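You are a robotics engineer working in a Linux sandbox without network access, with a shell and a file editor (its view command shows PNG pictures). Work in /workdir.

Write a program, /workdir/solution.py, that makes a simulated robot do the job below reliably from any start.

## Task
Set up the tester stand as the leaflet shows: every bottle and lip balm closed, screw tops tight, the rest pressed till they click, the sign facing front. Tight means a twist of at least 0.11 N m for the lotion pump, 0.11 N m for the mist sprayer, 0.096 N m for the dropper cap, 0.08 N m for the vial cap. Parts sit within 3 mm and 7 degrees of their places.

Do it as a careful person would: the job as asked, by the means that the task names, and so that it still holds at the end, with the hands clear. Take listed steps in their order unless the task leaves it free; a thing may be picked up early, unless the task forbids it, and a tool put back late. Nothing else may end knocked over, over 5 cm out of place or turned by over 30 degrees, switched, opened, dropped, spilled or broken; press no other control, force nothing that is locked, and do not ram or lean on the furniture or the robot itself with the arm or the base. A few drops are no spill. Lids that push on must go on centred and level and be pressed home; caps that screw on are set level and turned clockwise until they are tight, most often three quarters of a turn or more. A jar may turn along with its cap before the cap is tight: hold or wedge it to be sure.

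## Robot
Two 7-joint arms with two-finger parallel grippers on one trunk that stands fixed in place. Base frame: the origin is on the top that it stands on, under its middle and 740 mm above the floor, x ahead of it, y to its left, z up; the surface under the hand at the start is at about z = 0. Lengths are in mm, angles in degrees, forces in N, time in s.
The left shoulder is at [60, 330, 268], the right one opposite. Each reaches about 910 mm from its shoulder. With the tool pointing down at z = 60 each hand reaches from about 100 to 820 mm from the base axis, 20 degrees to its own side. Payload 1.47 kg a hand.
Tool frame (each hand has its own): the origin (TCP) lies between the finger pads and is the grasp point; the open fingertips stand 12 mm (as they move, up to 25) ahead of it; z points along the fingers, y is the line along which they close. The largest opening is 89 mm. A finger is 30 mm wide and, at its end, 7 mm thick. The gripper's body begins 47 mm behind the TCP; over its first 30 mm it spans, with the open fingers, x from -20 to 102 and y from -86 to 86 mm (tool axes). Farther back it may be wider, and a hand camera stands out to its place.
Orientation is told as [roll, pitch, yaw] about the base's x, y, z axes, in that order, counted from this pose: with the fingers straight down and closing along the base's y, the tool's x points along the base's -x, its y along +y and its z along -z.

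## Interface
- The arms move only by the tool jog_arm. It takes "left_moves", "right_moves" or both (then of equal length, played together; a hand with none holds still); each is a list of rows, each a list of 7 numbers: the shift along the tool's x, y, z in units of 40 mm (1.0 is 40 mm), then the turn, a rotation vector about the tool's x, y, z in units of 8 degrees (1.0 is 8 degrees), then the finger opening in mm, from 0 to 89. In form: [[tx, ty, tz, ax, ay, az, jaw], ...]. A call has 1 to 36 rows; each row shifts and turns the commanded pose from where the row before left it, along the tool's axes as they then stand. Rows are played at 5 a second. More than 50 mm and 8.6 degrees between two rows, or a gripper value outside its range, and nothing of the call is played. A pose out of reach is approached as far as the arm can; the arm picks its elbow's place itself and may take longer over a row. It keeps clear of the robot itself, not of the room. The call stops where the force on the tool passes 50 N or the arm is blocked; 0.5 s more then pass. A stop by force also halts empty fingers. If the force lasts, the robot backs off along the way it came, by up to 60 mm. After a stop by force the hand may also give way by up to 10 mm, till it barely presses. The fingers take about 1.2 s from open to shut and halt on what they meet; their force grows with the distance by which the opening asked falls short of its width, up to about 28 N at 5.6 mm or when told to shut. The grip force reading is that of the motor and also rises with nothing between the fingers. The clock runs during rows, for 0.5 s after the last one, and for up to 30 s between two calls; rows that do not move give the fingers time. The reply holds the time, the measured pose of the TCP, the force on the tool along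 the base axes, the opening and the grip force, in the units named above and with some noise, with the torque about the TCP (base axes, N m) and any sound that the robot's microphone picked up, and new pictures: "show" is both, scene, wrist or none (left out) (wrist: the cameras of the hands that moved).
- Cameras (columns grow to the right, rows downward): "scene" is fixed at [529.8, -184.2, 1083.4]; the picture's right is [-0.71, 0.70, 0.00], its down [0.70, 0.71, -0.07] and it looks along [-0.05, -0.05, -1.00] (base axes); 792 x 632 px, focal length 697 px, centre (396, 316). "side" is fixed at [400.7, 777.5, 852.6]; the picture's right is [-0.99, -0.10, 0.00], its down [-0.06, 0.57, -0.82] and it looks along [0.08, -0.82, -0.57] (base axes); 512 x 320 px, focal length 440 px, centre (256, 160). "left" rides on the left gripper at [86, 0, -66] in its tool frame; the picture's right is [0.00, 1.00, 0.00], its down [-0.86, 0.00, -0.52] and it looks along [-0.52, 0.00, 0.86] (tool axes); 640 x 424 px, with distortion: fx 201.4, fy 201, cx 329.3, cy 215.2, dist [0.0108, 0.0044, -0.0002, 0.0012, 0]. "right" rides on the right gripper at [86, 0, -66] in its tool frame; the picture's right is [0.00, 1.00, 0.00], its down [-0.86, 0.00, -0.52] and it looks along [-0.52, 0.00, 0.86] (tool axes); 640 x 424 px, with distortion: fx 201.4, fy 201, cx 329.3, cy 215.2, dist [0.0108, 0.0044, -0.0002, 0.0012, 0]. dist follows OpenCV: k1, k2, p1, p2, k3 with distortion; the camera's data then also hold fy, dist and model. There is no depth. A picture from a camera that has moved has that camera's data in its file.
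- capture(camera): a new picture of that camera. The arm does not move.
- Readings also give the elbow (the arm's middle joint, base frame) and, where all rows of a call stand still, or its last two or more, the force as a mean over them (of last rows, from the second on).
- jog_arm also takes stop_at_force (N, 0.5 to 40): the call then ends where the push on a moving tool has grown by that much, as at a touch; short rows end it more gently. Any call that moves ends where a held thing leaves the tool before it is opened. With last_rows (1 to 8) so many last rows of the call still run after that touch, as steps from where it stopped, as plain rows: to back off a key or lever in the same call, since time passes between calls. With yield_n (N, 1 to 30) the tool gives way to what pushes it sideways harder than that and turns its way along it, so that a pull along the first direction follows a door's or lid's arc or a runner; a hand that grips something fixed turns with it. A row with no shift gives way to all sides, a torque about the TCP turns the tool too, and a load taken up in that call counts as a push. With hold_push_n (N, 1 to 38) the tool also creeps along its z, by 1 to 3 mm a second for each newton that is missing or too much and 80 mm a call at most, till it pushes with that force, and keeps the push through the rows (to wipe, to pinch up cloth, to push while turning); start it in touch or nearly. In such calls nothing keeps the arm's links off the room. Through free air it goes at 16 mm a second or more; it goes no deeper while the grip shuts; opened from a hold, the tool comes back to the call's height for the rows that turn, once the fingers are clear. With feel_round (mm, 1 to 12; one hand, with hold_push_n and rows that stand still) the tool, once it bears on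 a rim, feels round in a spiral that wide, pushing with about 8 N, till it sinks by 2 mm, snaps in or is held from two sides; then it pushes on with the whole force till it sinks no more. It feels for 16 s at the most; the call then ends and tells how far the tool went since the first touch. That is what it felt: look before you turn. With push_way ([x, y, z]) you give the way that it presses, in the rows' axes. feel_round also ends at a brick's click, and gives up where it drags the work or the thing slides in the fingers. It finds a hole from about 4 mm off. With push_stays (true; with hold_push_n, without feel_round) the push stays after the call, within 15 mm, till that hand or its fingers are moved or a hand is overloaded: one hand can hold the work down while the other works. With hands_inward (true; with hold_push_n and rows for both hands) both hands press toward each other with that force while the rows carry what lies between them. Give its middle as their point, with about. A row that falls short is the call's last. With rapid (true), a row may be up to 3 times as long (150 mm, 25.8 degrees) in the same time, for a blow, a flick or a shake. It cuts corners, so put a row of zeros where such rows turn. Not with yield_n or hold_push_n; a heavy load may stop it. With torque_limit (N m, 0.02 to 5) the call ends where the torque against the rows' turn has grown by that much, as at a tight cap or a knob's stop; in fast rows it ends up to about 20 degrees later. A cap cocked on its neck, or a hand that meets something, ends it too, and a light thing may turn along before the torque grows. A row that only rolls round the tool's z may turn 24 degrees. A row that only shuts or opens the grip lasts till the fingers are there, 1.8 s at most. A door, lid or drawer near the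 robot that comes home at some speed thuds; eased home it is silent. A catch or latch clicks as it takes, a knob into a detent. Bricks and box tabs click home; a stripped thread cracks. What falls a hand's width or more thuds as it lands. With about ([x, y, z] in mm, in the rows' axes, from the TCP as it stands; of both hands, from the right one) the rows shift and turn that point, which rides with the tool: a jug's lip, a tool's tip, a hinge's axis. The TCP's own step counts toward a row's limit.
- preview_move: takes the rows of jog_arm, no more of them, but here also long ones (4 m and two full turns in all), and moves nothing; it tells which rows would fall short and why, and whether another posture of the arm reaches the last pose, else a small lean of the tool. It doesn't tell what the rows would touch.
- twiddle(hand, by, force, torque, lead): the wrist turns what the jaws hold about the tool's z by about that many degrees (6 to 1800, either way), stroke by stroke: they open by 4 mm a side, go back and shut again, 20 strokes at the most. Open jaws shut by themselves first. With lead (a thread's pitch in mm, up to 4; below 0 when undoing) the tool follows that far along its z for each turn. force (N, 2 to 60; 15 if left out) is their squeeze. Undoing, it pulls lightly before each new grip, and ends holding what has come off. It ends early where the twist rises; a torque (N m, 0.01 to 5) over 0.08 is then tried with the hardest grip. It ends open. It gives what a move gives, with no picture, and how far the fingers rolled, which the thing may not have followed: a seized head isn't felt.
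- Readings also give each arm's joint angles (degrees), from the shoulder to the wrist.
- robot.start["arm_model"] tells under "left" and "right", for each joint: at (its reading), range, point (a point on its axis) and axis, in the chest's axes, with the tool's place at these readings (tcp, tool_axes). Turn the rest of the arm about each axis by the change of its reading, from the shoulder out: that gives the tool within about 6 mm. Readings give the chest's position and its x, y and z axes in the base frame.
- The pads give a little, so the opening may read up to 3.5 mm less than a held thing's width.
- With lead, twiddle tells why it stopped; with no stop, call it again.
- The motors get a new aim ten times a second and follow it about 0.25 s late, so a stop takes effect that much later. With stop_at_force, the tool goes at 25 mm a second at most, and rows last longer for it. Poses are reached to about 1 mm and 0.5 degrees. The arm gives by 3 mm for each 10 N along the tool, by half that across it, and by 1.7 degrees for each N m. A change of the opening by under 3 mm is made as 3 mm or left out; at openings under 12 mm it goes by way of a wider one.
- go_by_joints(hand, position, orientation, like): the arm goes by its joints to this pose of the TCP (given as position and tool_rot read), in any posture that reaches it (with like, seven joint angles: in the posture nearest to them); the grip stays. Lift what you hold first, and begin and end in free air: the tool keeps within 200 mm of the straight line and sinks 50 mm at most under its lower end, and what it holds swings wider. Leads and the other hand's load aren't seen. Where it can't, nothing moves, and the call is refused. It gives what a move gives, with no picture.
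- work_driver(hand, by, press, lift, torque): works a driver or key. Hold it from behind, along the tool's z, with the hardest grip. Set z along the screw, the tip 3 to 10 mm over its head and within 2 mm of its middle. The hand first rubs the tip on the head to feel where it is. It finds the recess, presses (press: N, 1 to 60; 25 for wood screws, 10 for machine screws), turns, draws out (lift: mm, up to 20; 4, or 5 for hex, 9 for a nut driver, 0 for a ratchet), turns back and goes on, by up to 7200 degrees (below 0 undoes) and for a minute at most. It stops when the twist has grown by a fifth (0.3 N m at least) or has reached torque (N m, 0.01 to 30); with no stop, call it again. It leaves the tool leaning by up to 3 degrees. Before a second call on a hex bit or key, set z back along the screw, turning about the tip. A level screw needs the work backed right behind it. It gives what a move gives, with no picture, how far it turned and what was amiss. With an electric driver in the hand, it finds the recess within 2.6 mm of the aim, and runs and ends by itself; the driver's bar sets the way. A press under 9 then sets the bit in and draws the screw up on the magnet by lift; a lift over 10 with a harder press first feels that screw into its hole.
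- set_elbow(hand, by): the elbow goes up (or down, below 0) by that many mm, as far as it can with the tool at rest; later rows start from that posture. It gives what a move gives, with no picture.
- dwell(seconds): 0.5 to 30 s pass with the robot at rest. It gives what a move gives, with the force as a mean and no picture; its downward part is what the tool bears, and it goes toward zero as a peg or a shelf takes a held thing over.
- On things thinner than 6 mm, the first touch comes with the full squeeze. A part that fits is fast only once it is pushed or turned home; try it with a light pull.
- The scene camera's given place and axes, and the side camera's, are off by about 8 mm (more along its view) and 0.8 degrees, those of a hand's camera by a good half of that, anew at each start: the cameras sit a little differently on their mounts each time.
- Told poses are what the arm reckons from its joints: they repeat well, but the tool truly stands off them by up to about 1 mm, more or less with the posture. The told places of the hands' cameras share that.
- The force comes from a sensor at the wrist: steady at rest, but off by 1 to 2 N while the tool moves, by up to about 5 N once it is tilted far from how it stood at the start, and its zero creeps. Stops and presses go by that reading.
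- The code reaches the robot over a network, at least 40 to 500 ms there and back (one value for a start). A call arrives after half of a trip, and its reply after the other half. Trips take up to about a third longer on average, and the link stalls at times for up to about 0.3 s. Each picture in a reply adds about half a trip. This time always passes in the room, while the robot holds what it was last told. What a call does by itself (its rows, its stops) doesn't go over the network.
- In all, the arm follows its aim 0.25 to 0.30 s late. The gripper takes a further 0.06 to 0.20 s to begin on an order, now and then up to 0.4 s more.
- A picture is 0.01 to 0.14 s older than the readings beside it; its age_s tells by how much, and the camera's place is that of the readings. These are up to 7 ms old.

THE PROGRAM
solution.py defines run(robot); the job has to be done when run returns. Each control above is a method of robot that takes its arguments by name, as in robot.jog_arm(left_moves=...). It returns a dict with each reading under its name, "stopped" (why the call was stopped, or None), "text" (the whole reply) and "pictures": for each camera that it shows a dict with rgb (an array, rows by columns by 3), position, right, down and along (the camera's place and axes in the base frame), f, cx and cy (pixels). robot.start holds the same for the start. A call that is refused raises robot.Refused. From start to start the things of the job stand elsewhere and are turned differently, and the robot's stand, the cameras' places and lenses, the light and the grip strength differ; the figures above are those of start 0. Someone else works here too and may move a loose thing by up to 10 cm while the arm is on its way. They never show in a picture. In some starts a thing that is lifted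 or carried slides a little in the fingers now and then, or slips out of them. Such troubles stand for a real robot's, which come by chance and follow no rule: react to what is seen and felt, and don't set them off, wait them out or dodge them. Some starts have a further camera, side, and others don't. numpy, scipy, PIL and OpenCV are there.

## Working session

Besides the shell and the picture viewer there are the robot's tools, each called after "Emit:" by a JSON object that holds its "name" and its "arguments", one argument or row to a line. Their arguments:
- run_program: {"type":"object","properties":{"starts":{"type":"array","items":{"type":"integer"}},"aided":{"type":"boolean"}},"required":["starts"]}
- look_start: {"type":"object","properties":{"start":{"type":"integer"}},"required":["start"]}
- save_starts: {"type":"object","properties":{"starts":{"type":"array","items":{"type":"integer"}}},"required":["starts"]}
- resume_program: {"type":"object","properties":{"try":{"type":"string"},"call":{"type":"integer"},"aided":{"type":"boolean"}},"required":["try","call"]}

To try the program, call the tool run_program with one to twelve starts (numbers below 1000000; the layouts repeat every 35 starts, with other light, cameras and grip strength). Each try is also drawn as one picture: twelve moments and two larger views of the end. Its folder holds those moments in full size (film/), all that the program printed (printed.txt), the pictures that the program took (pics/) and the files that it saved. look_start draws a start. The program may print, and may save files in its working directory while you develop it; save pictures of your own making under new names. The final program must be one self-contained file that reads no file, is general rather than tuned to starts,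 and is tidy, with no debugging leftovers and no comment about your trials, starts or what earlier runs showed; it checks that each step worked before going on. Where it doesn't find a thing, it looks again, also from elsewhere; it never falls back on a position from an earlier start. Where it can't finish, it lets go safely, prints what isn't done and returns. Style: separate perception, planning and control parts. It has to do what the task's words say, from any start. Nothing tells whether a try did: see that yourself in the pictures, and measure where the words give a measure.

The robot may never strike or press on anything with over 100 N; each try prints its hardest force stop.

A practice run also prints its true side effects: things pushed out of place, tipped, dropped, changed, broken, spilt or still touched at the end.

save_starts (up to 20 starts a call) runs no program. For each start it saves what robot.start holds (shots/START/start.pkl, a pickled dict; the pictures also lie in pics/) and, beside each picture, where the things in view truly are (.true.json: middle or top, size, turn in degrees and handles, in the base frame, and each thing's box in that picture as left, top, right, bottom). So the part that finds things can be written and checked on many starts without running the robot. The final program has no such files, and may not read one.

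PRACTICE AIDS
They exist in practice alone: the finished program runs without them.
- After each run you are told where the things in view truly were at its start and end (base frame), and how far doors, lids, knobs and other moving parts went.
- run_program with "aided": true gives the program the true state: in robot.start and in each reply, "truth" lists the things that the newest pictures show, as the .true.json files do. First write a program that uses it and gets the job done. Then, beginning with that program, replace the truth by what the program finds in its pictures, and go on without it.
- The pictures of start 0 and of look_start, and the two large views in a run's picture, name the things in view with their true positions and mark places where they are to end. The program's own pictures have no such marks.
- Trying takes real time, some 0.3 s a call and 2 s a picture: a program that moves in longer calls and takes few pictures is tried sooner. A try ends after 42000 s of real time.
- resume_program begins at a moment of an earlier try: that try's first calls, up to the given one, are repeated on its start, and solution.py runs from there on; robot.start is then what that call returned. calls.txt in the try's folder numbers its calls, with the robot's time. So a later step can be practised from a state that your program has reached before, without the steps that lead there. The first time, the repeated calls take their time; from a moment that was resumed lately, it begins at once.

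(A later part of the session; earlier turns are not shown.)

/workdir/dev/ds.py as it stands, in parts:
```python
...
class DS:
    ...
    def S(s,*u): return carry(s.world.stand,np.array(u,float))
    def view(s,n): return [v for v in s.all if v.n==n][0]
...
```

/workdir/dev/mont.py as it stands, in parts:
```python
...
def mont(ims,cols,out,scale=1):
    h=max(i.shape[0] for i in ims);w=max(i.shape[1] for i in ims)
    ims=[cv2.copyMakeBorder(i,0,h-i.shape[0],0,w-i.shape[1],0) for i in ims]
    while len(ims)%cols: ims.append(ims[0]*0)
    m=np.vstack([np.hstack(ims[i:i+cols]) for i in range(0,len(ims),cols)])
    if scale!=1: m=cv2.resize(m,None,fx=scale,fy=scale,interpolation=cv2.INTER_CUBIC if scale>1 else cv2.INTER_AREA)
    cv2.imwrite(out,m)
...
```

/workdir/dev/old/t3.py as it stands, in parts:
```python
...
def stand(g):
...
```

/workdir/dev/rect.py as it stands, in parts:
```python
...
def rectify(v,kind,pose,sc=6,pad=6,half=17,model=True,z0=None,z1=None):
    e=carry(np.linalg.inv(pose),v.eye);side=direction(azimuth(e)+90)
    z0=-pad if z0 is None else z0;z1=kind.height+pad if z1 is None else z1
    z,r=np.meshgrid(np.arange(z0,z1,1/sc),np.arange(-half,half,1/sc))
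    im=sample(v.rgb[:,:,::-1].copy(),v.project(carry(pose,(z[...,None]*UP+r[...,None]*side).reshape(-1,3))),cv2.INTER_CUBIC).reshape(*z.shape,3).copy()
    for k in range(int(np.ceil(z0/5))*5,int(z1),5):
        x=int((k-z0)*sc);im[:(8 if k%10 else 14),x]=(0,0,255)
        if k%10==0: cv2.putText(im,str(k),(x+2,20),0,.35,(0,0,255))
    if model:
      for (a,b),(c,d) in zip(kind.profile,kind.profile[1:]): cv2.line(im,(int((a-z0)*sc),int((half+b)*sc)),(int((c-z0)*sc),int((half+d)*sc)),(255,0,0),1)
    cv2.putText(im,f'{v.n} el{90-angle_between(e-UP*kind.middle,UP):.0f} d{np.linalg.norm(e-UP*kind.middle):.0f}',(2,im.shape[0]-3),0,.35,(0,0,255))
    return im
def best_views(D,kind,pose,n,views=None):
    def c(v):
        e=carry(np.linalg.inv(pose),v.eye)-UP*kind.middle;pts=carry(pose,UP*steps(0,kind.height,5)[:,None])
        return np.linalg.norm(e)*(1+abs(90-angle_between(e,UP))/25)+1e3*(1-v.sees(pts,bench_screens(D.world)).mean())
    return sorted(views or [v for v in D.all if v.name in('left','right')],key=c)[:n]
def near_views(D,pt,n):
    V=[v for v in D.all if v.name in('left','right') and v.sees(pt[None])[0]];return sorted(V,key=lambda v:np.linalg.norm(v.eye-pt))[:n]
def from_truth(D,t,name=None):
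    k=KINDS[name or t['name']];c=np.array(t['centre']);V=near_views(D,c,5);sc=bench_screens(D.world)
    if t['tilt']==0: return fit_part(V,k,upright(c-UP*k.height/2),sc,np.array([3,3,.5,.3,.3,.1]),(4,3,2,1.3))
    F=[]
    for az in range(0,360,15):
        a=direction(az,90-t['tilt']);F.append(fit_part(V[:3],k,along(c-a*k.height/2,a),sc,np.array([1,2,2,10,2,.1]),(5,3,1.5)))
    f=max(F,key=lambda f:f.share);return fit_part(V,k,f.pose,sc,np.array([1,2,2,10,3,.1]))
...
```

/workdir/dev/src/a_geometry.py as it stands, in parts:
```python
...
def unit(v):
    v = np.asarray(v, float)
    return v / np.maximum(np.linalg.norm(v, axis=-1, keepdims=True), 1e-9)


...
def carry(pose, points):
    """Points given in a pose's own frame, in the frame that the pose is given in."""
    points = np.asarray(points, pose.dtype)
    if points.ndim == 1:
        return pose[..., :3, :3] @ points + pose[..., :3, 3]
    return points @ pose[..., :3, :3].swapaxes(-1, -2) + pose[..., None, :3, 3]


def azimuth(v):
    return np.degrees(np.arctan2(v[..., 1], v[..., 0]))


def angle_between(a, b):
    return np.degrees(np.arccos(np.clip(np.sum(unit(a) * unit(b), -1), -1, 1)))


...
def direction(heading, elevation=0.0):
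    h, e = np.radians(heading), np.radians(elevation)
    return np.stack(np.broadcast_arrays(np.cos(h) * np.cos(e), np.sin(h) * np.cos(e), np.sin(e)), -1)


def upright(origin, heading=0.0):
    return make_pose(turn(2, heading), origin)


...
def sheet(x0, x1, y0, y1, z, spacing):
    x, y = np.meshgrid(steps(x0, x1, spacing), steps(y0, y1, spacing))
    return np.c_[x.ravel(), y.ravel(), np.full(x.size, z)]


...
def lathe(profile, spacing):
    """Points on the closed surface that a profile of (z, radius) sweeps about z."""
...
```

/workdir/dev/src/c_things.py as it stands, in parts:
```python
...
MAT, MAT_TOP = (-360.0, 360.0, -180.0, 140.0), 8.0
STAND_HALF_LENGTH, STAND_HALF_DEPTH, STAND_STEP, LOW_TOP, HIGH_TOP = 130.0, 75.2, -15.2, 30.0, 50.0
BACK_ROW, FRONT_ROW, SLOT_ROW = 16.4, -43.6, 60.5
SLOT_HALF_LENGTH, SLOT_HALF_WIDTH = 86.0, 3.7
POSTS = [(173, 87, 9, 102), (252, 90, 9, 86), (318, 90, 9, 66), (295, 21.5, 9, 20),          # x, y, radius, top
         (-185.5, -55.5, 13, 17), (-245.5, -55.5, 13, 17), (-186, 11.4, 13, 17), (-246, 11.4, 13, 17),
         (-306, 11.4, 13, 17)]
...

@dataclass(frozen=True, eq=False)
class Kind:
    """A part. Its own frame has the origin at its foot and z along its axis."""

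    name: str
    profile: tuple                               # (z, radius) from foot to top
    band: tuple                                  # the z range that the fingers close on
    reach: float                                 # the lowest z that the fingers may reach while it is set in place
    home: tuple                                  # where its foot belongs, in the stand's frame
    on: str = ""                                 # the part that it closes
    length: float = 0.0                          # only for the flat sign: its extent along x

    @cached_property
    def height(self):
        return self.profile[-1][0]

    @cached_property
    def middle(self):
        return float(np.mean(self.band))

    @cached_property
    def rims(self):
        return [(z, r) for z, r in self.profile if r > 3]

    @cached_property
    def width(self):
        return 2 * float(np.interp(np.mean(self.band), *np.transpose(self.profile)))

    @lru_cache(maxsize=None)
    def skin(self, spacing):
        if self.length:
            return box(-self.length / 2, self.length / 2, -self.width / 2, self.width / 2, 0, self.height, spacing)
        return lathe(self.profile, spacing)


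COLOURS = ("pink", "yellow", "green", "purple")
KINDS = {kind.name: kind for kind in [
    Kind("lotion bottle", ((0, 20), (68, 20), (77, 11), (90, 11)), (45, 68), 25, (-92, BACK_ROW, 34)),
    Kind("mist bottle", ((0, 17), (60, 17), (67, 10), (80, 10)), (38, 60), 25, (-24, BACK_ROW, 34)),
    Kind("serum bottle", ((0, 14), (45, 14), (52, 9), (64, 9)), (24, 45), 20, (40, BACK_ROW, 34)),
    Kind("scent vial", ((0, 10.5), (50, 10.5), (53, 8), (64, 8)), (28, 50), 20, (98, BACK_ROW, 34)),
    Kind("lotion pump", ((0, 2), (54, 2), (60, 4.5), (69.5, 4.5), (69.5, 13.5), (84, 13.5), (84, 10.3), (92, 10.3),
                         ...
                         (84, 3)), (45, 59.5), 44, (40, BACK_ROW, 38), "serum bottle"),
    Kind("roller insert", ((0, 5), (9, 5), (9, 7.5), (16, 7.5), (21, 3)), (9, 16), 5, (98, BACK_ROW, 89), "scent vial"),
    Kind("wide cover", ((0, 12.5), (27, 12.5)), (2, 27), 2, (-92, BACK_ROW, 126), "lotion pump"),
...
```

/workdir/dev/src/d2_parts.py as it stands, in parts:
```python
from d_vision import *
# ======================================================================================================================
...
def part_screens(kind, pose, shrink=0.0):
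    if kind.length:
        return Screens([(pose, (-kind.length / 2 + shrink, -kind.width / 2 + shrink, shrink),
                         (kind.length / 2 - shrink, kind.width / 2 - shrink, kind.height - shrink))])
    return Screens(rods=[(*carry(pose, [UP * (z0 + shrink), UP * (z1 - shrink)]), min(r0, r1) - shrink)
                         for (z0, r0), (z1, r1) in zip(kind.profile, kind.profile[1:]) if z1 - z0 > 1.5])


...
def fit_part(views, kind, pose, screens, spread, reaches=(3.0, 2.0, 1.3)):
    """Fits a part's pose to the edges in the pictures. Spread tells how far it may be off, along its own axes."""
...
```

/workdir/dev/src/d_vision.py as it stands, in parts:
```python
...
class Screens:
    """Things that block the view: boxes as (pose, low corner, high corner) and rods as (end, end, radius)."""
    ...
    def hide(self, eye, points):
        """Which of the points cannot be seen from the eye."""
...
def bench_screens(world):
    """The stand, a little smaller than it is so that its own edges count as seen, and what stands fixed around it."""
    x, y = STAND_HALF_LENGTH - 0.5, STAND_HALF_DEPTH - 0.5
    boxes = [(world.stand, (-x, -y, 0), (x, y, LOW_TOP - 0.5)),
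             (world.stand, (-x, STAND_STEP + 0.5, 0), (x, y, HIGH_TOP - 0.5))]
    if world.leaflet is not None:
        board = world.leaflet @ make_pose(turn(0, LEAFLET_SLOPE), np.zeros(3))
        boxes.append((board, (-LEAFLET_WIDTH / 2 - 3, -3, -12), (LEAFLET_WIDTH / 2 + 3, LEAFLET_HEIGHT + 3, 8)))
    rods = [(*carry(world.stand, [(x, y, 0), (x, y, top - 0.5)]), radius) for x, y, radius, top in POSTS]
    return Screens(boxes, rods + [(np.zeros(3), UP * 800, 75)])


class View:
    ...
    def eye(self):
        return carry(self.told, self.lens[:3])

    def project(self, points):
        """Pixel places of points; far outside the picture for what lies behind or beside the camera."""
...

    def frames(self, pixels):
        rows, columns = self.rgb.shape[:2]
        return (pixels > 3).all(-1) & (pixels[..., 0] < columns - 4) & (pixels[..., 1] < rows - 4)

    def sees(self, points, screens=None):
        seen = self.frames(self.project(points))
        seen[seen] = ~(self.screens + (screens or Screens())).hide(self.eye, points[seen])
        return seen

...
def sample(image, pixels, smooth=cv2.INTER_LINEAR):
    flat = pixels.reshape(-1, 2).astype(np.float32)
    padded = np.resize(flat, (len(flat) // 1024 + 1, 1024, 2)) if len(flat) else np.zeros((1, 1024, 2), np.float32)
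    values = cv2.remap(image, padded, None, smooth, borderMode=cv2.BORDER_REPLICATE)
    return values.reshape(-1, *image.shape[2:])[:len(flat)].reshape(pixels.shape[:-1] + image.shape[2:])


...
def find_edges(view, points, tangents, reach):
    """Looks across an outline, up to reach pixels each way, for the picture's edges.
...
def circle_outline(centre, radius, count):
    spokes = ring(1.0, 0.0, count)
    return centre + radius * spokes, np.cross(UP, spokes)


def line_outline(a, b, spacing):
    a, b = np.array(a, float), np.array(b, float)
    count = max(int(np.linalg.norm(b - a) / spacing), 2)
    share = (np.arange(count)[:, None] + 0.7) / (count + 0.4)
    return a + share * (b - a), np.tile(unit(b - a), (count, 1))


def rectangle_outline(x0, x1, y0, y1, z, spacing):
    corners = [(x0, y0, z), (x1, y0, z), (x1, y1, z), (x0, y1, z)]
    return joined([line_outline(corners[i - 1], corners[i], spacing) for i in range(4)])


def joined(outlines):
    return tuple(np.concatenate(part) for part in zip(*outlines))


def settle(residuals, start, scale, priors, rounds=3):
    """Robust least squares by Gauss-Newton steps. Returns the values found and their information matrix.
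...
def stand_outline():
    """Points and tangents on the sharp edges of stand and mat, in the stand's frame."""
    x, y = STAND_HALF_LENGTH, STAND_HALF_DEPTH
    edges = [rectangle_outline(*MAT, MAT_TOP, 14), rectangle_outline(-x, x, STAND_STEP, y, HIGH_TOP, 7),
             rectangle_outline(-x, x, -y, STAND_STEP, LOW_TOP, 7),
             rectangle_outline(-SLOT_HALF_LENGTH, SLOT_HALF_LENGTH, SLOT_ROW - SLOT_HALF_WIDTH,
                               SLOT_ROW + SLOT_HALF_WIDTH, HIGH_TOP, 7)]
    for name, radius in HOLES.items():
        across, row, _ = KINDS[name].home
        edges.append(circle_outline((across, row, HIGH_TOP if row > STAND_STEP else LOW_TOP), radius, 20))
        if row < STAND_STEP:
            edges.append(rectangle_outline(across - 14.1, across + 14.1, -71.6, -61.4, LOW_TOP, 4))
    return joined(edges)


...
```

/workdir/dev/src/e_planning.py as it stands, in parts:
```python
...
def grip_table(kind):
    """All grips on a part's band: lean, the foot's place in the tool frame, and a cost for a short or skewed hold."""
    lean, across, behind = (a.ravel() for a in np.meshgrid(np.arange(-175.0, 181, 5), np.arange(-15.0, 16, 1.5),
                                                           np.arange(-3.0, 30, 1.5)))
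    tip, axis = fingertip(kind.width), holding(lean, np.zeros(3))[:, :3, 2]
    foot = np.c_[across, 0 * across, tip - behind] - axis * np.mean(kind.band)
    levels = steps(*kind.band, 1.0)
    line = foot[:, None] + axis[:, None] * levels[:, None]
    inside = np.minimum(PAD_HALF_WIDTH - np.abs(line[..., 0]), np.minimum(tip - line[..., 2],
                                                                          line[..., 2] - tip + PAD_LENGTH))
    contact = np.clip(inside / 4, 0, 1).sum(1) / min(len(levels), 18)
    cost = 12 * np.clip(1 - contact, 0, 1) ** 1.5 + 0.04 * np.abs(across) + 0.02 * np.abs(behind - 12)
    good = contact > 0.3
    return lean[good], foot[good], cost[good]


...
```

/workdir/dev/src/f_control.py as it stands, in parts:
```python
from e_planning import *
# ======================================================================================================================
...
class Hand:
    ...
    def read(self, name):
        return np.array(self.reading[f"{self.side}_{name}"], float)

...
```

View /workdir/pics/m.png

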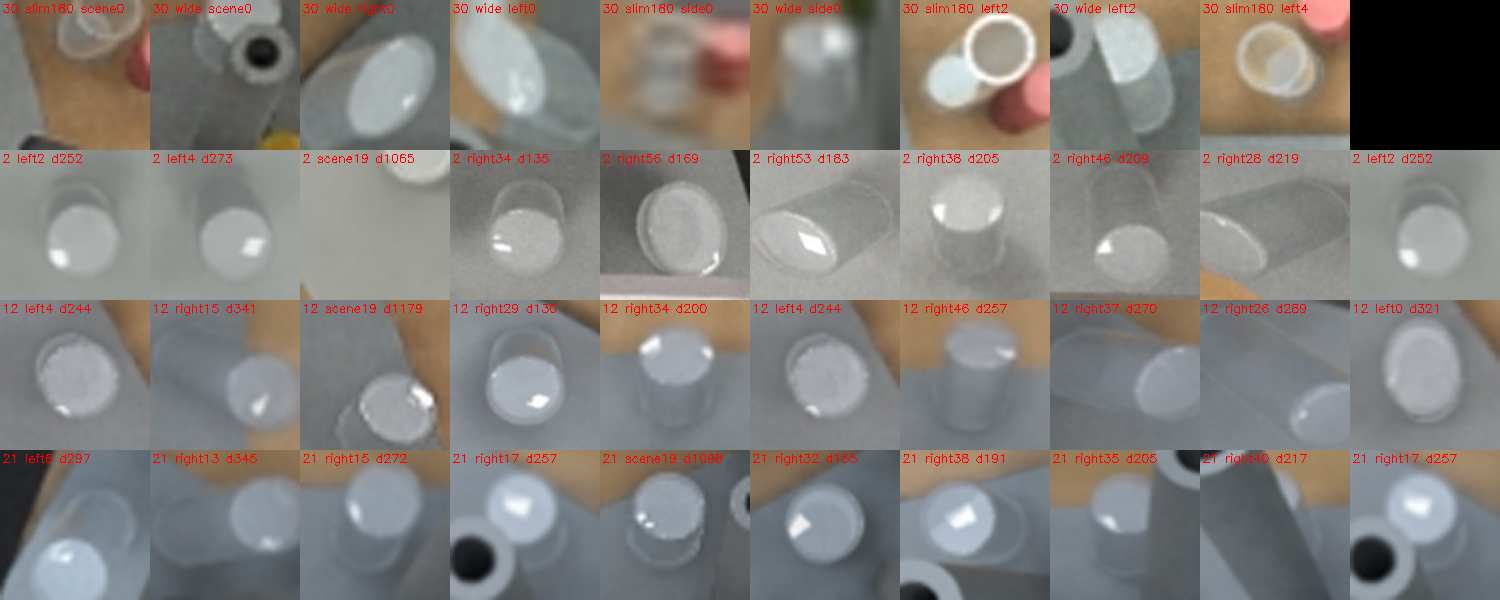

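```bash
cd /workdir/dev; python - <<'E'
p='/workdir/dev/src/c_things.py';s=open(p).read()
s=s.replace('((0, 5), (9, 5), (9, 7.5), (16, 7.5), (21, 3)), (9, 16), 5,','((0, 5.2), (8.5, 5.2), (8.5, 7.5), (15.5, 7.5), (18, 5), (18, 3.5), (21, 1.5)), (8.5, 15.5), 5,')
open(p,'w').write(s)
E
cat > /tmp/t.py <<'E'
import sys;sys.path.insert(0,'/workdir/dev')
from rect import *
o=[]
for r,name,lying in((2,'serum bottle',1),(12,'lip balm tube',1),(0,'lotion bottle',0),(20,'lotion bottle',0),(20,'mist bottle',0),(21,'mist bottle',0),(0,'scent vial',0),(12,'scent vial',0),(0,'mist sprayer',0),(21,'mist sprayer',0)):
    D=DS(f'020_start{r}');t=[t for t in D.truth if t['name']==name and (t['tilt']>0)==lying][0];n='pink tube' if 'balm' in name else name
    k=KINDS[n];f=from_truth(D,t,n);print(r,n,t['centre'],carry(f.pose,UP*k.height/2),round(f.share,2))
    o+=[rectify(v,k,f.pose,sc=6,half=k.width/2+3,z0=-4 if k.height<70 else k.height-66,z1=k.height+6) for v in best_views(D,k,f.pose,1)]
mont(o,3,'/workdir/pics/m.png')
E
python /tmp/t.py
```

```text
2 serum bottle [752.0, -669.0, 14.0] [ 752.6 -669.2   13.9] 0.6
12 pink tube [711.0, -689.0, 8.0] [ 712.2 -690.1    8.9] 0.62
0 lotion bottle [591.0, -527.0, 53.0] [ 590.  -527.5   53.9] 0.71
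20 lotion bottle [591.0, -527.0, 53.0] [ 591.1 -525.4   53.7] 0.63
20 mist bottle [638.0, -588.0, 48.0] [ 638.1 -586.5   48.4] 0.48
21 mist bottle [640.0, -576.0, 48.0] [ 639.1 -577.    48.9] 0.47
0 scent vial [615.0, -215.0, 40.0] [ 615.6 -215.2   40.1] 0.57
12 scent vial [574.0, -186.0, 40.0] [ 574.8 -186.    40.4] 0.68
0 mist sprayer [274.0, -218.0, 60.0] [ 274.2 -217.6   60. ] 0.5
21 mist sprayer [274.0, -218.0, 60.0] [ 274.2 -217.6   60.5] 0.42
```

View /workdir/pics/m.png

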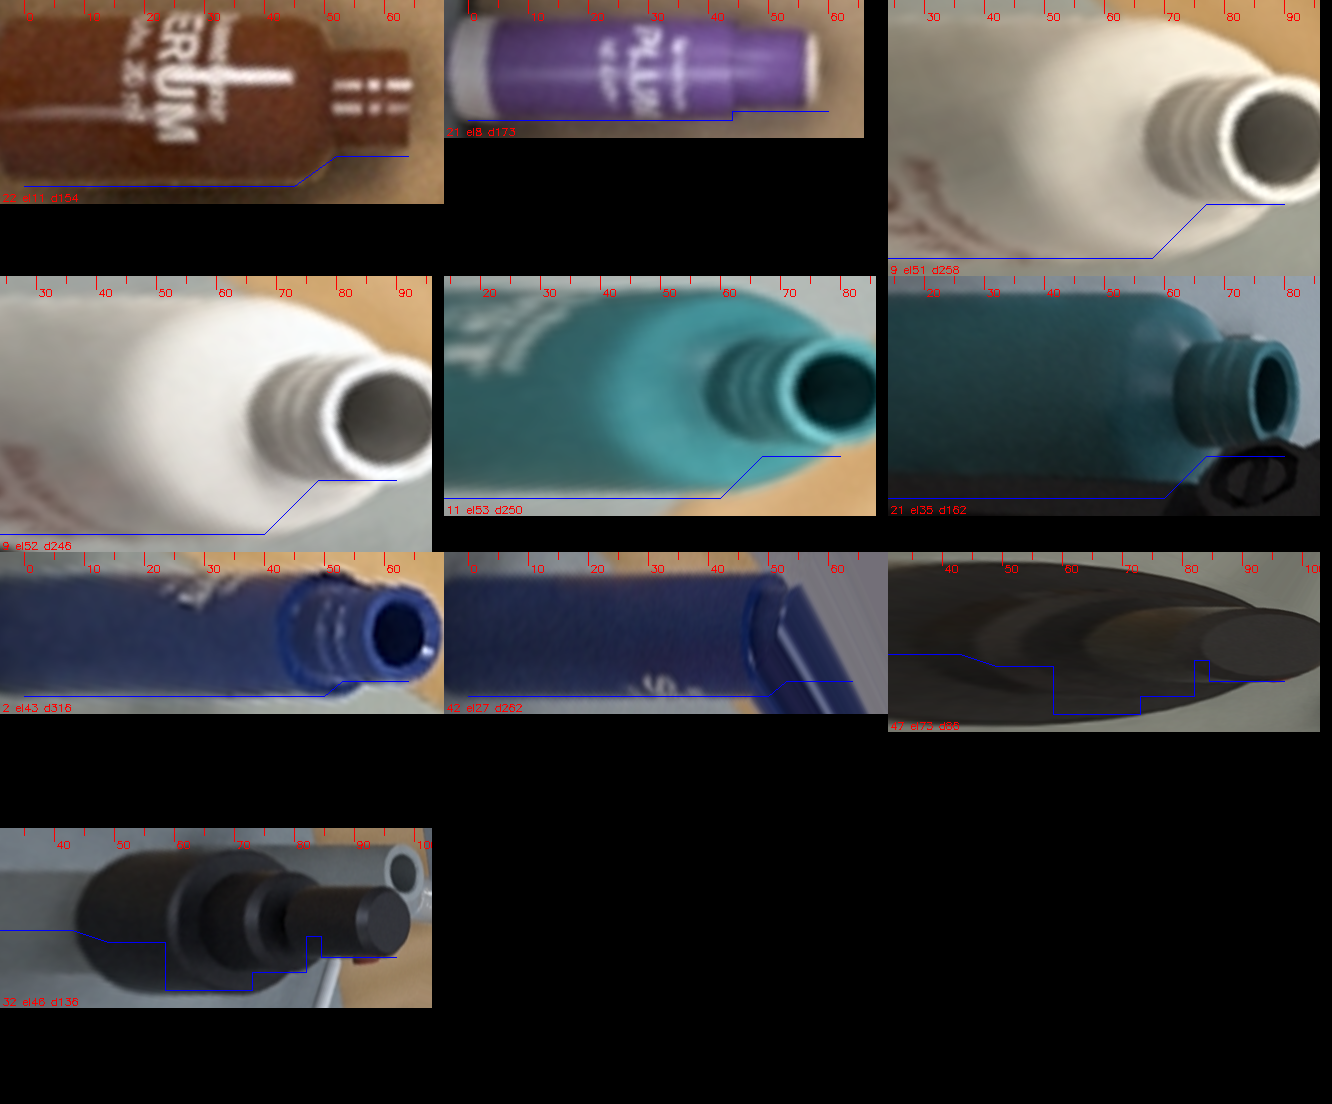

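```bash
cd /workdir/dev; cat > measure.py <<'E'
from rect import *
DD=[DS(f'020_start{r}') for r in(0,2,12,20,21)]
def fitf(items,fn,x0,sp,reaches=(3,2,1.3)):
    """items: (view,pose,screens); fn(x,eye_local)->points,tangents"""
    x=np.array(x0,float)
    for reach in reaches:
        M=[];n=0
        for v,pose,sc in items:
            e=carry(np.linalg.inv(pose),v.eye);p,t=fn(x,e);seen=v.sees(carry(pose,p),sc)
            px,nr,st=find_edges(v,carry(pose,p[seen]),t[seen]@pose[:3,:3].T,reach);ok=st>.2;M.append((v,pose,e,np.flatnonzero(seen)[ok],px[ok],nr[ok]));n+=seen.sum()
        res=lambda x:np.concatenate([np.sum((v.project(carry(pose,fn(x,e)[0][i]))-px)*nr,1) for v,pose,e,i,px,nr in M])
        x,_=settle(res,x,.35*reach,lambda y:2*(y-x0)/np.array(sp))
    return x.round(2).tolist(),round(np.sum(abs(res(x))<.6)/max(n,1),2)
if __name__=='__main__':
  for u,v,r,top,bore in [(186,90,8.5,102,5),(252,90,7,69,0),(318,90,7,66,4.5),(295,21.5,6.5,20,4.5),(-185.5,-55.5,11.5,16,9),(-245.5,-55.5,11.5,16,9),(-186,11.4,13,16,10.5),(-246,11.4,11.5,16,9),(-306,11.4,11.5,16,9)]:
    if not bore: continue
    it=[(w,D.world.stand,Screens(bench_screens(D.world).boxes)) for D in DD for w in near_views(D,D.S(u,v,top),6)]
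    fn=lambda x,e:joined([circle_outline(np.array([x[0],x[1],x[2]]),x[3+i],30) for i in(0,1)])
    best=max([fitf(it,fn,np.array([u,v,top+dz,r,bore]),[5,5,8,2,2],(4,3,2,1.3)) for dz in(-6,0,6)],key=lambda b:b[1]);print('post',best)
  for name,rims,sides in(('lotion bottle',[(90,10.5),(90,8)],[(10,65,20),(79,89,10.5)]),('mist bottle',[(80,9),(80,6.5)],[(10,55,17),(69,79,9)]),('serum bottle',[(64,8),(64,5.5)],[(10,42,14),(54,63,8)]),('scent vial',[(64,7.3),(64,5.2),(51,10.5)],[(10,48,10.5),(54,63,7.3)]),('lip balm tube',[(60,6),(59,7),(47,8.5),(6,8.5)],[(10,45,8.5),(48,58,7)]),('mist sprayer',[(97,6),(58.5,12),(73,11.5),(82,8.5)],[(59,72,12),(86,96,6.3),(20,55,7)]),('wide cover',[(27,12),(0,12.5)],[(2,25,12.5)])):
    k=KINDS['pink tube' if 'balm' in name else name];it=[]
    for D in DD:
        for t in D.truth:
            if t['name']==name and t['tilt']==0:
                c=np.array(t['centre']);V=near_views(D,c,5);p=upright([c[0],c[1],t['foot_top_z'][0]]);f=fit_part(V,k,p,bench_screens(D.world),np.array([3,3,.01,.01,.01,.1]))
                it+=[(v,f.pose,Screens(bench_screens(D.world).boxes)+part_screens(k,f.pose,1.2)) for v in V]
    print(name,[fitf(it,lambda x,e:circle_outline(UP*x[0],x[1],30),np.array(c,float),[1,1],(1.5,1.3)) for c in rims],end=' ')
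    def sil(x,e,a,b):
        sp=direction(azimuth(e)+np.degrees(np.arccos(min(.98,r/np.hypot(*e[:2]))))*np.array([-1,1]));return joined([line_outline(s*x[0]+UP*a,s*x[0]+UP*b,2) for s in sp])
    for a,b,r in sides: print(fitf(it,lambda x,e:sil(x,e,a,b),np.array([r],float),[1.],(2,1.3)),end='')
    print()
E
time python measure.py
```

```text
post ([186.05, 89.64, 95.5, 8.31, 5.15], np.float64(0.28))
post ([318.24, 89.74, 66.01, 5.39, 5.26], np.float64(0.55))
post ([295.27, 21.65, 19.97, 5.44, 5.44], np.float64(0.67))
post ([-185.03, -55.27, 16.67, 8.97, 8.97], np.float64(0.82))
post ([-245.22, -55.27, 15.94, 9.09, 9.04], np.float64(0.81))
post ([-185.21, 11.94, 15.45, 11.25, 11.23], np.float64(0.73))
post ([-245.03, 11.89, 16.15, 9.06, 9.03], np.float64(0.78))
post ([-305.01, 11.74, 15.83, 9.32, 9.18], np.float64(0.65))
lotion bottle [([89.74, 10.7], np.float64(0.74)), ([90.2, 8.02], np.float64(0.51))] ([20.23], np.float64(0.84))([10.42], np.float64(0.63))
mist bottle [([79.65, 9.06], np.float64(0.54)), ([79.71, 6.53], np.float64(0.47))] ([16.62], np.float64(0.58))([8.78], np.float64(0.55))
serum bottle [([64.44, 8.2], np.float64(0.51)), ([64.04, 5.48], np.float64(0.55))] ([13.52], np.float64(0.65))([8.53], np.float64(0.51))
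scent vial [([64.3, 7.32], np.float64(0.47)), ([63.45, 5.18], np.float64(0.57)), ([51.19, 10.4], np.float64(0.56))] ([9.88], np.float64(0.7))([7.91], np.float64(0.64))
lip balm tube [([59.44, 5.88], np.float64(0.61)), ([59.14, 6.33], np.float64(0.56)), ([46.85, 8.34], np.float64(0.49)), ([6.81, 8.26], np.float64(0.6))] ([8.21], np.float64(0.64))([6.9], np.float64(0.52))
mist sprayer [([96.85, 6.0], np.float64(0.34)), ([58.56, 11.91], np.float64(0.32)), ([73.02, 11.7], np.float64(0.52)), ([81.8, 8.47], np.float64(0.36))] ([11.94], np.float64(0.49))([6.33], np.float64(0.46))([7.58], np.float64(0.38))
wide cover [([26.4, 11.9], np.float64(0.59)), ([0.75, 12.55], np.float64(0.56))] ([12.32], np.float64(0.52))
real	0m22.230s
user	0m22.253s
sys	0m0.152s
```

```bash
cd /workdir/dev; python - <<'E'
p='/workdir/dev/src/c_things.py';s=open(p).read()
a=s.index('POSTS = [');b=s.index('WALL = ')
s=s[:a]+'''POSTS = [(186, 89.7, 8.2, 5.3, 95), (252, 89.7, 8.2, 5.3, 82), (318.2, 89.7, 8.2, 5.3, 66), (295.2, 21.6, 8.2, 5.3, 20),
         (-185, -55.3, 11.8, 9.1, 16), (-245, -55.3, 11.8, 9.1, 16), (-185, 11.8, 14, 11.2, 16),
         (-245, 11.8, 11.8, 9.1, 16), (-305, 11.8, 11.8, 9.1, 16)]                      # x, y, radius, bore, top
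MAT_PRINT = (258.0, 328.0, -175.0, -154.0)
BENCH = (-505.0, 560.0, -228.0, 330.0)           # the part of the bench on which parts are looked for
'''+s[b:]
a=s.index('@dataclass(frozen=True, eq=False)');b=s.index('HOLES = ')
s=s[:a]+'''@dataclass(frozen=True, eq=False)
class Kind:
    """A part. Its own frame has the origin at its foot and z along its axis."""

    name: str
    profile: tuple                               # (z, radius) from foot to top
    paints: tuple                                # (z up to which it holds, paint) from foot to top
    band: tuple                                  # the z range that the fingers close on
    reach: float                                 # the lowest z that the fingers may reach while it is set in place
    home: tuple                                  # where its foot belongs, in the stand's frame
    on: str = ""                                 # the part that it closes
    mouth: tuple = ()                            # (z, radius) of its opening
    length: float = 0.0                          # only for the flat sign: its extent along x

    @cached_property
    def height(self):
        return self.profile[-1][0]

    @cached_property
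    def middle(self):
        return float(np.mean(self.band))

    @cached_property
    def width(self):
        return 2 * float(np.interp(self.middle, *np.transpose(self.profile)))

    @cached_property
    def clear(self):
        return self.paints[0][1] == "clear"

    @cached_property
    def rims(self):
        """(z, radius) of the circles at which the profile has a sharp corner."""
        corners = np.array([(0, 0), *self.profile, (self.height, 0)], float)
        sharp = angle_between(*[np.diff(corners, axis=0)[part] for part in (slice(None, -1), slice(1, None))]) > 50
        return [corner for corner in corners[1:-1][sharp] if corner[1] > 4] + [self.mouth] * bool(self.mouth)

    @lru_cache(maxsize=None)
    def skin(self, spacing):
        if self.length:
            return box(-self.length / 2, self.length / 2, -self.width / 2, self.width / 2, 0, self.height, spacing)
        return lathe(self.profile, spacing)


def bottle(name, paint, radius, shoulder, neck_start, neck, height, bore, across):
    bulge = (0.3 * shoulder + 0.7 * neck_start, 0.75 * radius + 0.25 * neck)
    profile = ((0, radius), (shoulder, radius), bulge, (neck_start, neck), (height, neck))
    return Kind(name, profile, ((height, paint),), (shoulder - 22, shoulder), 22, (across, BACK_ROW, 34),
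                mouth=(height, bore))


COLOURS = ("pink", "yellow", "green", "purple")
KINDS = {kind.name: kind for kind in [
    bottle("lotion bottle", "white", 20, 68, 77, 10.5, 90, 8, -92),
    bottle("mist bottle", "teal", 17, 60, 68, 9, 80, 6.5, -24),
    bottle("serum bottle", "amber", 14, 46, 52, 8.2, 64, 5.5, 40),
    bottle("scent vial", "blue", 10.3, 50, 52, 7.5, 64, 5.2, 98),
    Kind("lotion pump", ((0, 2), (54, 2), (60, 4.5), (69.5, 4.5), (69.5, 13.5), (84, 13.5), (84, 10.3), (92, 10.3),
                         (92, 3), (94.5, 3), (94.5, 7.5), (107, 7.5)), ((69.4, "white"), (94, "gold"), (107, "white")),
         (70, 84), 69, (-92, BACK_ROW, 42), "lotion bottle"),
    Kind("mist sprayer", ((0, 2), (43, 2), (49, 4), (58.5, 4), (58.5, 12), (73, 12), (73, 8.7), (82, 8.7), (82, 3),
                          (84.5, 3), (84.5, 6.3), (97, 6.3)), ((58.4, "white"), (97, "black")),
         (59, 73), 55, (-24, BACK_ROW, 43.7), "mist bottle"),
    Kind("dropper cap", ((0, 1.2), (6, 3), (45, 3), (45, 11.5), (59.5, 11.5), (59.5, 5.8), (65, 5.8), (71, 7), (79, 7),
                         (84, 3)), ((44.9, "clear"), (84, "white")), (45, 59.5), 44, (40, BACK_ROW, 41), "serum bottle"),
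    Kind("roller insert", ((0, 5.2), (8.5, 5.2), (8.5, 7.5), (15.5, 7.5), (18, 5), (18, 3.5), (21, 1.5)),
         ((18, "white"), (21, "silver")), (8.5, 15.5), 5, (98, BACK_ROW, 89.5), "scent vial"),
    Kind("wide cover", ((0, 12.4), (27, 12.4)), ((27, "clear"),), (2, 27), 2, (-92, BACK_ROW, 126), "lotion pump",
         (0, 10.5)),
    Kind("slim cover", ((0, 10.9), (27, 10.9)), ((27, "clear"),), (2, 27), 2, (-24, BACK_ROW, 116), "mist sprayer",
         (0, 9)),
    Kind("vial cap", ((0, 10.4), (29, 10.4)), ((29, "silver"),), (2, 29), 2, (98, BACK_ROW, 87), "scent vial", (0, 8)),
    *[Kind(f"{colour} tube", ((0, 8.4), (47, 8.4), (47, 6.9), (59, 6.9), (60, 6)),
           ((6.5, "white"), (59.1, colour), (60, "white")), (25, 47), 20, (-90 + 60 * i, FRONT_ROW, 16))
      for i, colour in enumerate(COLOURS)],
    *[Kind(f"{colour} cap", ((0, 8.7), (16, 8.7)), ((16, colour),), (2, 16), 2, (-90 + 60 * i, FRONT_ROW, 63),
           f"{colour} tube", (0, 7)) for i, colour in enumerate(COLOURS)],
    Kind("sign", ((0, 2), (110, 2)), ((110, "pink"),), (85, 110), 60, (0, SLOT_ROW, 34), length=170),
]}
'''+s[b:]
open(p,'w').write(s)
for p in('d_vision','e_planning'):
    p=f'/workdir/dev/src/{p}.py';s=open(p).read();s=s.replace('for x, y, radius, top in POSTS','for x, y, radius, _, top in POSTS').replace("np.mean(kind.band)","kind.middle");open(p,'w').write(s)
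p='/workdir/dev/src/d_vision.py';s=open(p).read()
s=s.replace('''    def frames(self, pixels):''','''    def rays(self, pixels):
        """Directions in which the camera sees these pixels."""
        axes = self.told[:3, :3] @ cv2.Rodrigues(np.radians(self.lens[3:6]))[0]
        flat = bent = (pixels - self.centre - self.lens[7:9]) / (self.focal * (1 + self.lens[6] / 100))
        for _ in range(3):
            r = np.sum(flat ** 2, -1, keepdims=True)
            flat = bent / (1 + r * (self.distortion[0] + r * self.distortion[1]))
        return unit(flat @ axes[:, :2].T + axes[:, 2])

    def frames(self, pixels):''')
s=s.replace('''            edges.append(rectangle_outline(across - 14.1, across + 14.1, -71.6, -61.4, LOW_TOP, 4))
''','''            edges.append(rectangle_outline(across - 14.1, across + 14.1, -71.6, -61.4, LOW_TOP, 4))
    edges += [circle_outline((across, row, top), bore, 12) for across, row, _, bore, top in POSTS[2:]]
''')
open(p,'w').write(s)
E
cat > src/d3_search.py <<'E'
from d2_parts import *
# ======================================================================================================================
# PERCEPTION: finding parts by their colours
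# ======================================================================================================================


def shades(view, world):
    """Each pixel's colour and that of its surroundings, as (brightness, red, blue) in logarithms.

    Brightness counts from that of the surroundings, and red and blue from the mat's grey, so that neither shadows nor
    the camera's colour cast matter.
    """
    window = int(np.clip(35 * view.focal[0] / view.eye[2], 10, 50)) * 2 + 1
    tones = [np.log(image.astype(np.float32) + 12) for image in
             (cv2.GaussianBlur(view.rgb, (3, 3), 0.7), cv2.medianBlur(np.ascontiguousarray(view.rgb), window))]
    own, around = (np.dstack([t[..., 1] - tones[1][..., 1], t[..., 0] - t[..., 1], t[..., 2] - t[..., 1]]) for t in tones)
    mat = carry(world.stand, sheet(*(np.array(MAT) * 0.95), MAT_TOP, 12))
    mat = view.project(mat[view.sees(mat, bench_screens(world))])
    cast = np.median(sample(own, mat), 0) * [0, 1, 1] if len(mat) > 10 else np.zeros(3)
    return own - np.float32(cast), around - np.float32(cast)
E
cat > /tmp/t.py <<'E'
import sys;sys.path.insert(0,'/workdir/dev')
from rect import *
from d3_search import *
from collections import defaultdict
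S=defaultdict(list)
for r in(0,2,12,20,21):
    D=DS(f'020_start{r}');V=[v for v in D.all if v.name in('left','right') and v.n>0];V=V[:8]+V[8::2];F={v.n:shades(v,D.world) for v in V};i=0;parts=[]
    for t in D.truth:
        n=t['name']
        if 'balm' in n: n=COLOURS[i]+' tube';i+=1
        if n=='sign' or i>4:continue
        if 'tube' in n and i==4:i=0
        parts.append((n,from_truth(D,t,n).pose))
    for n,pose in parts:
        k=KINDS[n];P=k.skin(2.5);sc=bench_screens(D.world)+part_screens(KINDS['sign'],D.world.stand@upright([0,119.5,8]))
        for m,q in parts: sc+=part_screens(KINDS[m],q,0.3 if m==n else -1)
        pt=np.array([k.paints[min(np.searchsorted([z for z,_ in k.paints],z),len(k.paints)-1)][1] for z in P[:,2]]);W=carry(pose,P)
        if k.clear and pose[2,2]>.9: pt[P[:,2]<26.9]='wall';pt[P[:,2]>=26.9]='disc'
        if 'dropper' in n: pt[pt=='clear']='pipette'
        if k.mouth and not k.clear: pt[(abs(P[:,2]-k.mouth[0])<.1)&(np.hypot(*P[:,:2].T)<k.mouth[1])]='bore'
        for v in V:
            if np.linalg.norm(v.eye-pose[:3,3])>380:continue
            ok=v.sees(W,sc)&part_screens(k,pose,1.5).hide(v.eye,W+unit(W-v.eye)*30)
            f=sample(F[v.n][0],v.project(W[ok]))
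            for c in set(pt[ok]): S[c if c!='white' else 'white '+n.split()[0][:4]].append(f[pt[ok]==c])
    for v in V:
        for lab,g in(('mat',sheet(-350,350,-170,130,8,7)),('wood',np.vstack([sheet(-480,300,150,175,0,7),sheet(-480,400,-220,-190,0,7)]))):
            W=carry(D.world.stand,g);W=W[v.sees(W,sc)&(np.linalg.norm(W-v.eye,axis=1)<400)];px=v.project(W);S[lab].append(sample(F[v.n][0],px));S[lab+'-d'].append(sample(F[v.n][0]-F[v.n][1],px))
np.set_printoptions(precision=2)
for c in sorted(S):
    X=np.vstack(S[c]);m=np.median(X,0);d=unit(m[1:]) if np.hypot(*m[1:])>.15 else np.array([1,0.]);rad=X[:,1:]@d;tan=X[:,1:]@[-d[1],d[0]]
    q=lambda x:np.percentile(x,[5,16,50,84,95])
    print(f'{c:11}{len(X):6} ab',m[1:],'L',q(X[:,0]),'rad',q(rad),'tan',q(tan)[[1,3]])
E
python /tmp/t.py
```

```text
amber        4088 ab [ 0.4  -0.24] L [-1.   -0.87 -0.65 -0.27  0.05] rad [0.14 0.21 0.48 0.66 0.76] tan [-0.11  0.04]
black        6658 ab [0.05 0.02] L [-1.3  -1.12 -0.87 -0.55 -0.12] rad [0.01 0.03 0.05 0.1  0.21] tan [-0.03  0.04]
blue         2129 ab [-0.11  0.42] L [-1.09 -0.96 -0.79 -0.56 -0.33] rad [0.18 0.27 0.44 0.54 0.68] tan [-0.03  0.03]
bore          985 ab [ 0.05 -0.01] L [-2.09 -1.77 -0.83 -0.36 -0.08] rad [-0.9  -0.75  0.05  0.12  0.72] tan [-0.06  0.08]
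clear        6454 ab [0.01 0.  ] L [-0.04  0.04  0.2   0.37  0.54] rad [-0.01 -0.    0.01  0.06  0.12] tan [-0.05  0.01]
disc         1579 ab [0.   0.01] L [-0.02  0.06  0.18  0.27  0.38] rad [-0.01 -0.    0.    0.01  0.03] tan [0.   0.02]
gold         4884 ab [ 0.24 -0.41] L [-1.02 -0.52 -0.16  0.23  0.5 ] rad [0.07 0.26 0.48 0.57 0.79] tan [-0.02  0.04]
green        1522 ab [-0.14 -0.51] L [-0.45 -0.35 -0.19 -0.01  0.08] rad [0.19 0.33 0.53 0.65 0.7 ] tan [-0.03  0.02]
mat         76511 ab [-0.  0.] L [-0.19 -0.06  0.01  0.05  0.11] rad [-0.01 -0.01 -0.    0.01  0.02] tan [-0.01  0.01]
mat-d       76511 ab [-0.  0.] L [-0.19 -0.06  0.01  0.05  0.11] rad [-0.08 -0.03 -0.    0.    0.01] tan [-0.    0.03]
pink         1664 ab [ 0.48 -0.04] L [-0.65 -0.57 -0.43 -0.26 -0.13] rad [0.26 0.37 0.49 0.54 0.56] tan [-0.02  0.01]
pipet         679 ab [0.01 0.01] L [-0.14 -0.04  0.22  0.41  0.51] rad [-0.01 -0.    0.01  0.04  0.12] tan [-0.01  0.01]
purple       1965 ab [0.29 0.39] L [-1.01 -0.86 -0.55 -0.27 -0.03] rad [0.18 0.3  0.48 0.58 0.61] tan [-0.05  0.03]
silver       4074 ab [0.05 0.  ] L [-0.91 -0.34 -0.13  0.24  0.45] rad [0.   0.02 0.05 0.14 0.23] tan [-0.1   0.03]
teal         6492 ab [-0.46  0.03] L [-0.55 -0.43 -0.24  0.    0.14] rad [0.14 0.27 0.46 0.57 0.62] tan [-0.01  0.01]
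wall         2262 ab [-0.  0.] L [-0.19 -0.14 -0.05  0.03  0.1 ] rad [-0.02 -0.01 -0.    0.    0.01] tan [-0.    0.01]
white drop   4177 ab [ 0.05 -0.02] L [-0.54 -0.2   0.24  0.42  0.5 ] rad [0.02 0.03 0.05 0.06 0.09] tan [-0.03 -0.  ]
white gree    245 ab [ 0.03 -0.1 ] L [-0.37 -0.01  0.35  0.51  0.57] rad [-0.02 -0.    0.03  0.08  0.09] tan [-0.19 -0.01]
white loti  10684 ab [ 0.05 -0.02] L [-0.21 -0.09  0.09  0.31  0.44] rad [0.03 0.04 0.05 0.08 0.13] tan [-0.04 -0.01]
white pink    272 ab [ 0.09 -0.06] L [-0.45 -0.3   0.31  0.49  0.56] rad [0.01 0.03 0.09 0.2  0.27] tan [-0.11 -0.  ]
white purp    244 ab [0.07 0.01] L [-1.05 -0.64  0.21  0.44  0.55] rad [0.01 0.02 0.07 0.15 0.3 ] tan [-0.02  0.12]
white roll   1427 ab [ 0.04 -0.02] L [-0.28 -0.09  0.21  0.38  0.43] rad [0.03 0.03 0.04 0.08 0.15] tan [-0.05 -0.  ]
white yell    287 ab [ 0.08 -0.11] L [-0.29 -0.06  0.35  0.52  0.63] rad [0.01 0.03 0.08 0.12 0.16] tan [-0.29 -0.03]
wood        17246 ab [ 0.22 -0.29] L [-0.09 -0.04  0.01  0.05  0.09] rad [0.29 0.33 0.37 0.4  0.43] tan [-0.01  0.02]
wood-d      17246 ab [ 0.03 -0.03] L [-0.09 -0.04  0.01  0.05  0.09] rad [-0.01  0.    0.03  0.12  0.18] tan [-0.09  0.  ]
yellow       1878 ab [ 0.19 -0.7 ] L [-0.4  -0.29 -0.1   0.05  0.13] rad [0.26 0.47 0.72 0.89 0.99] tan [-0.03  0.03]
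```

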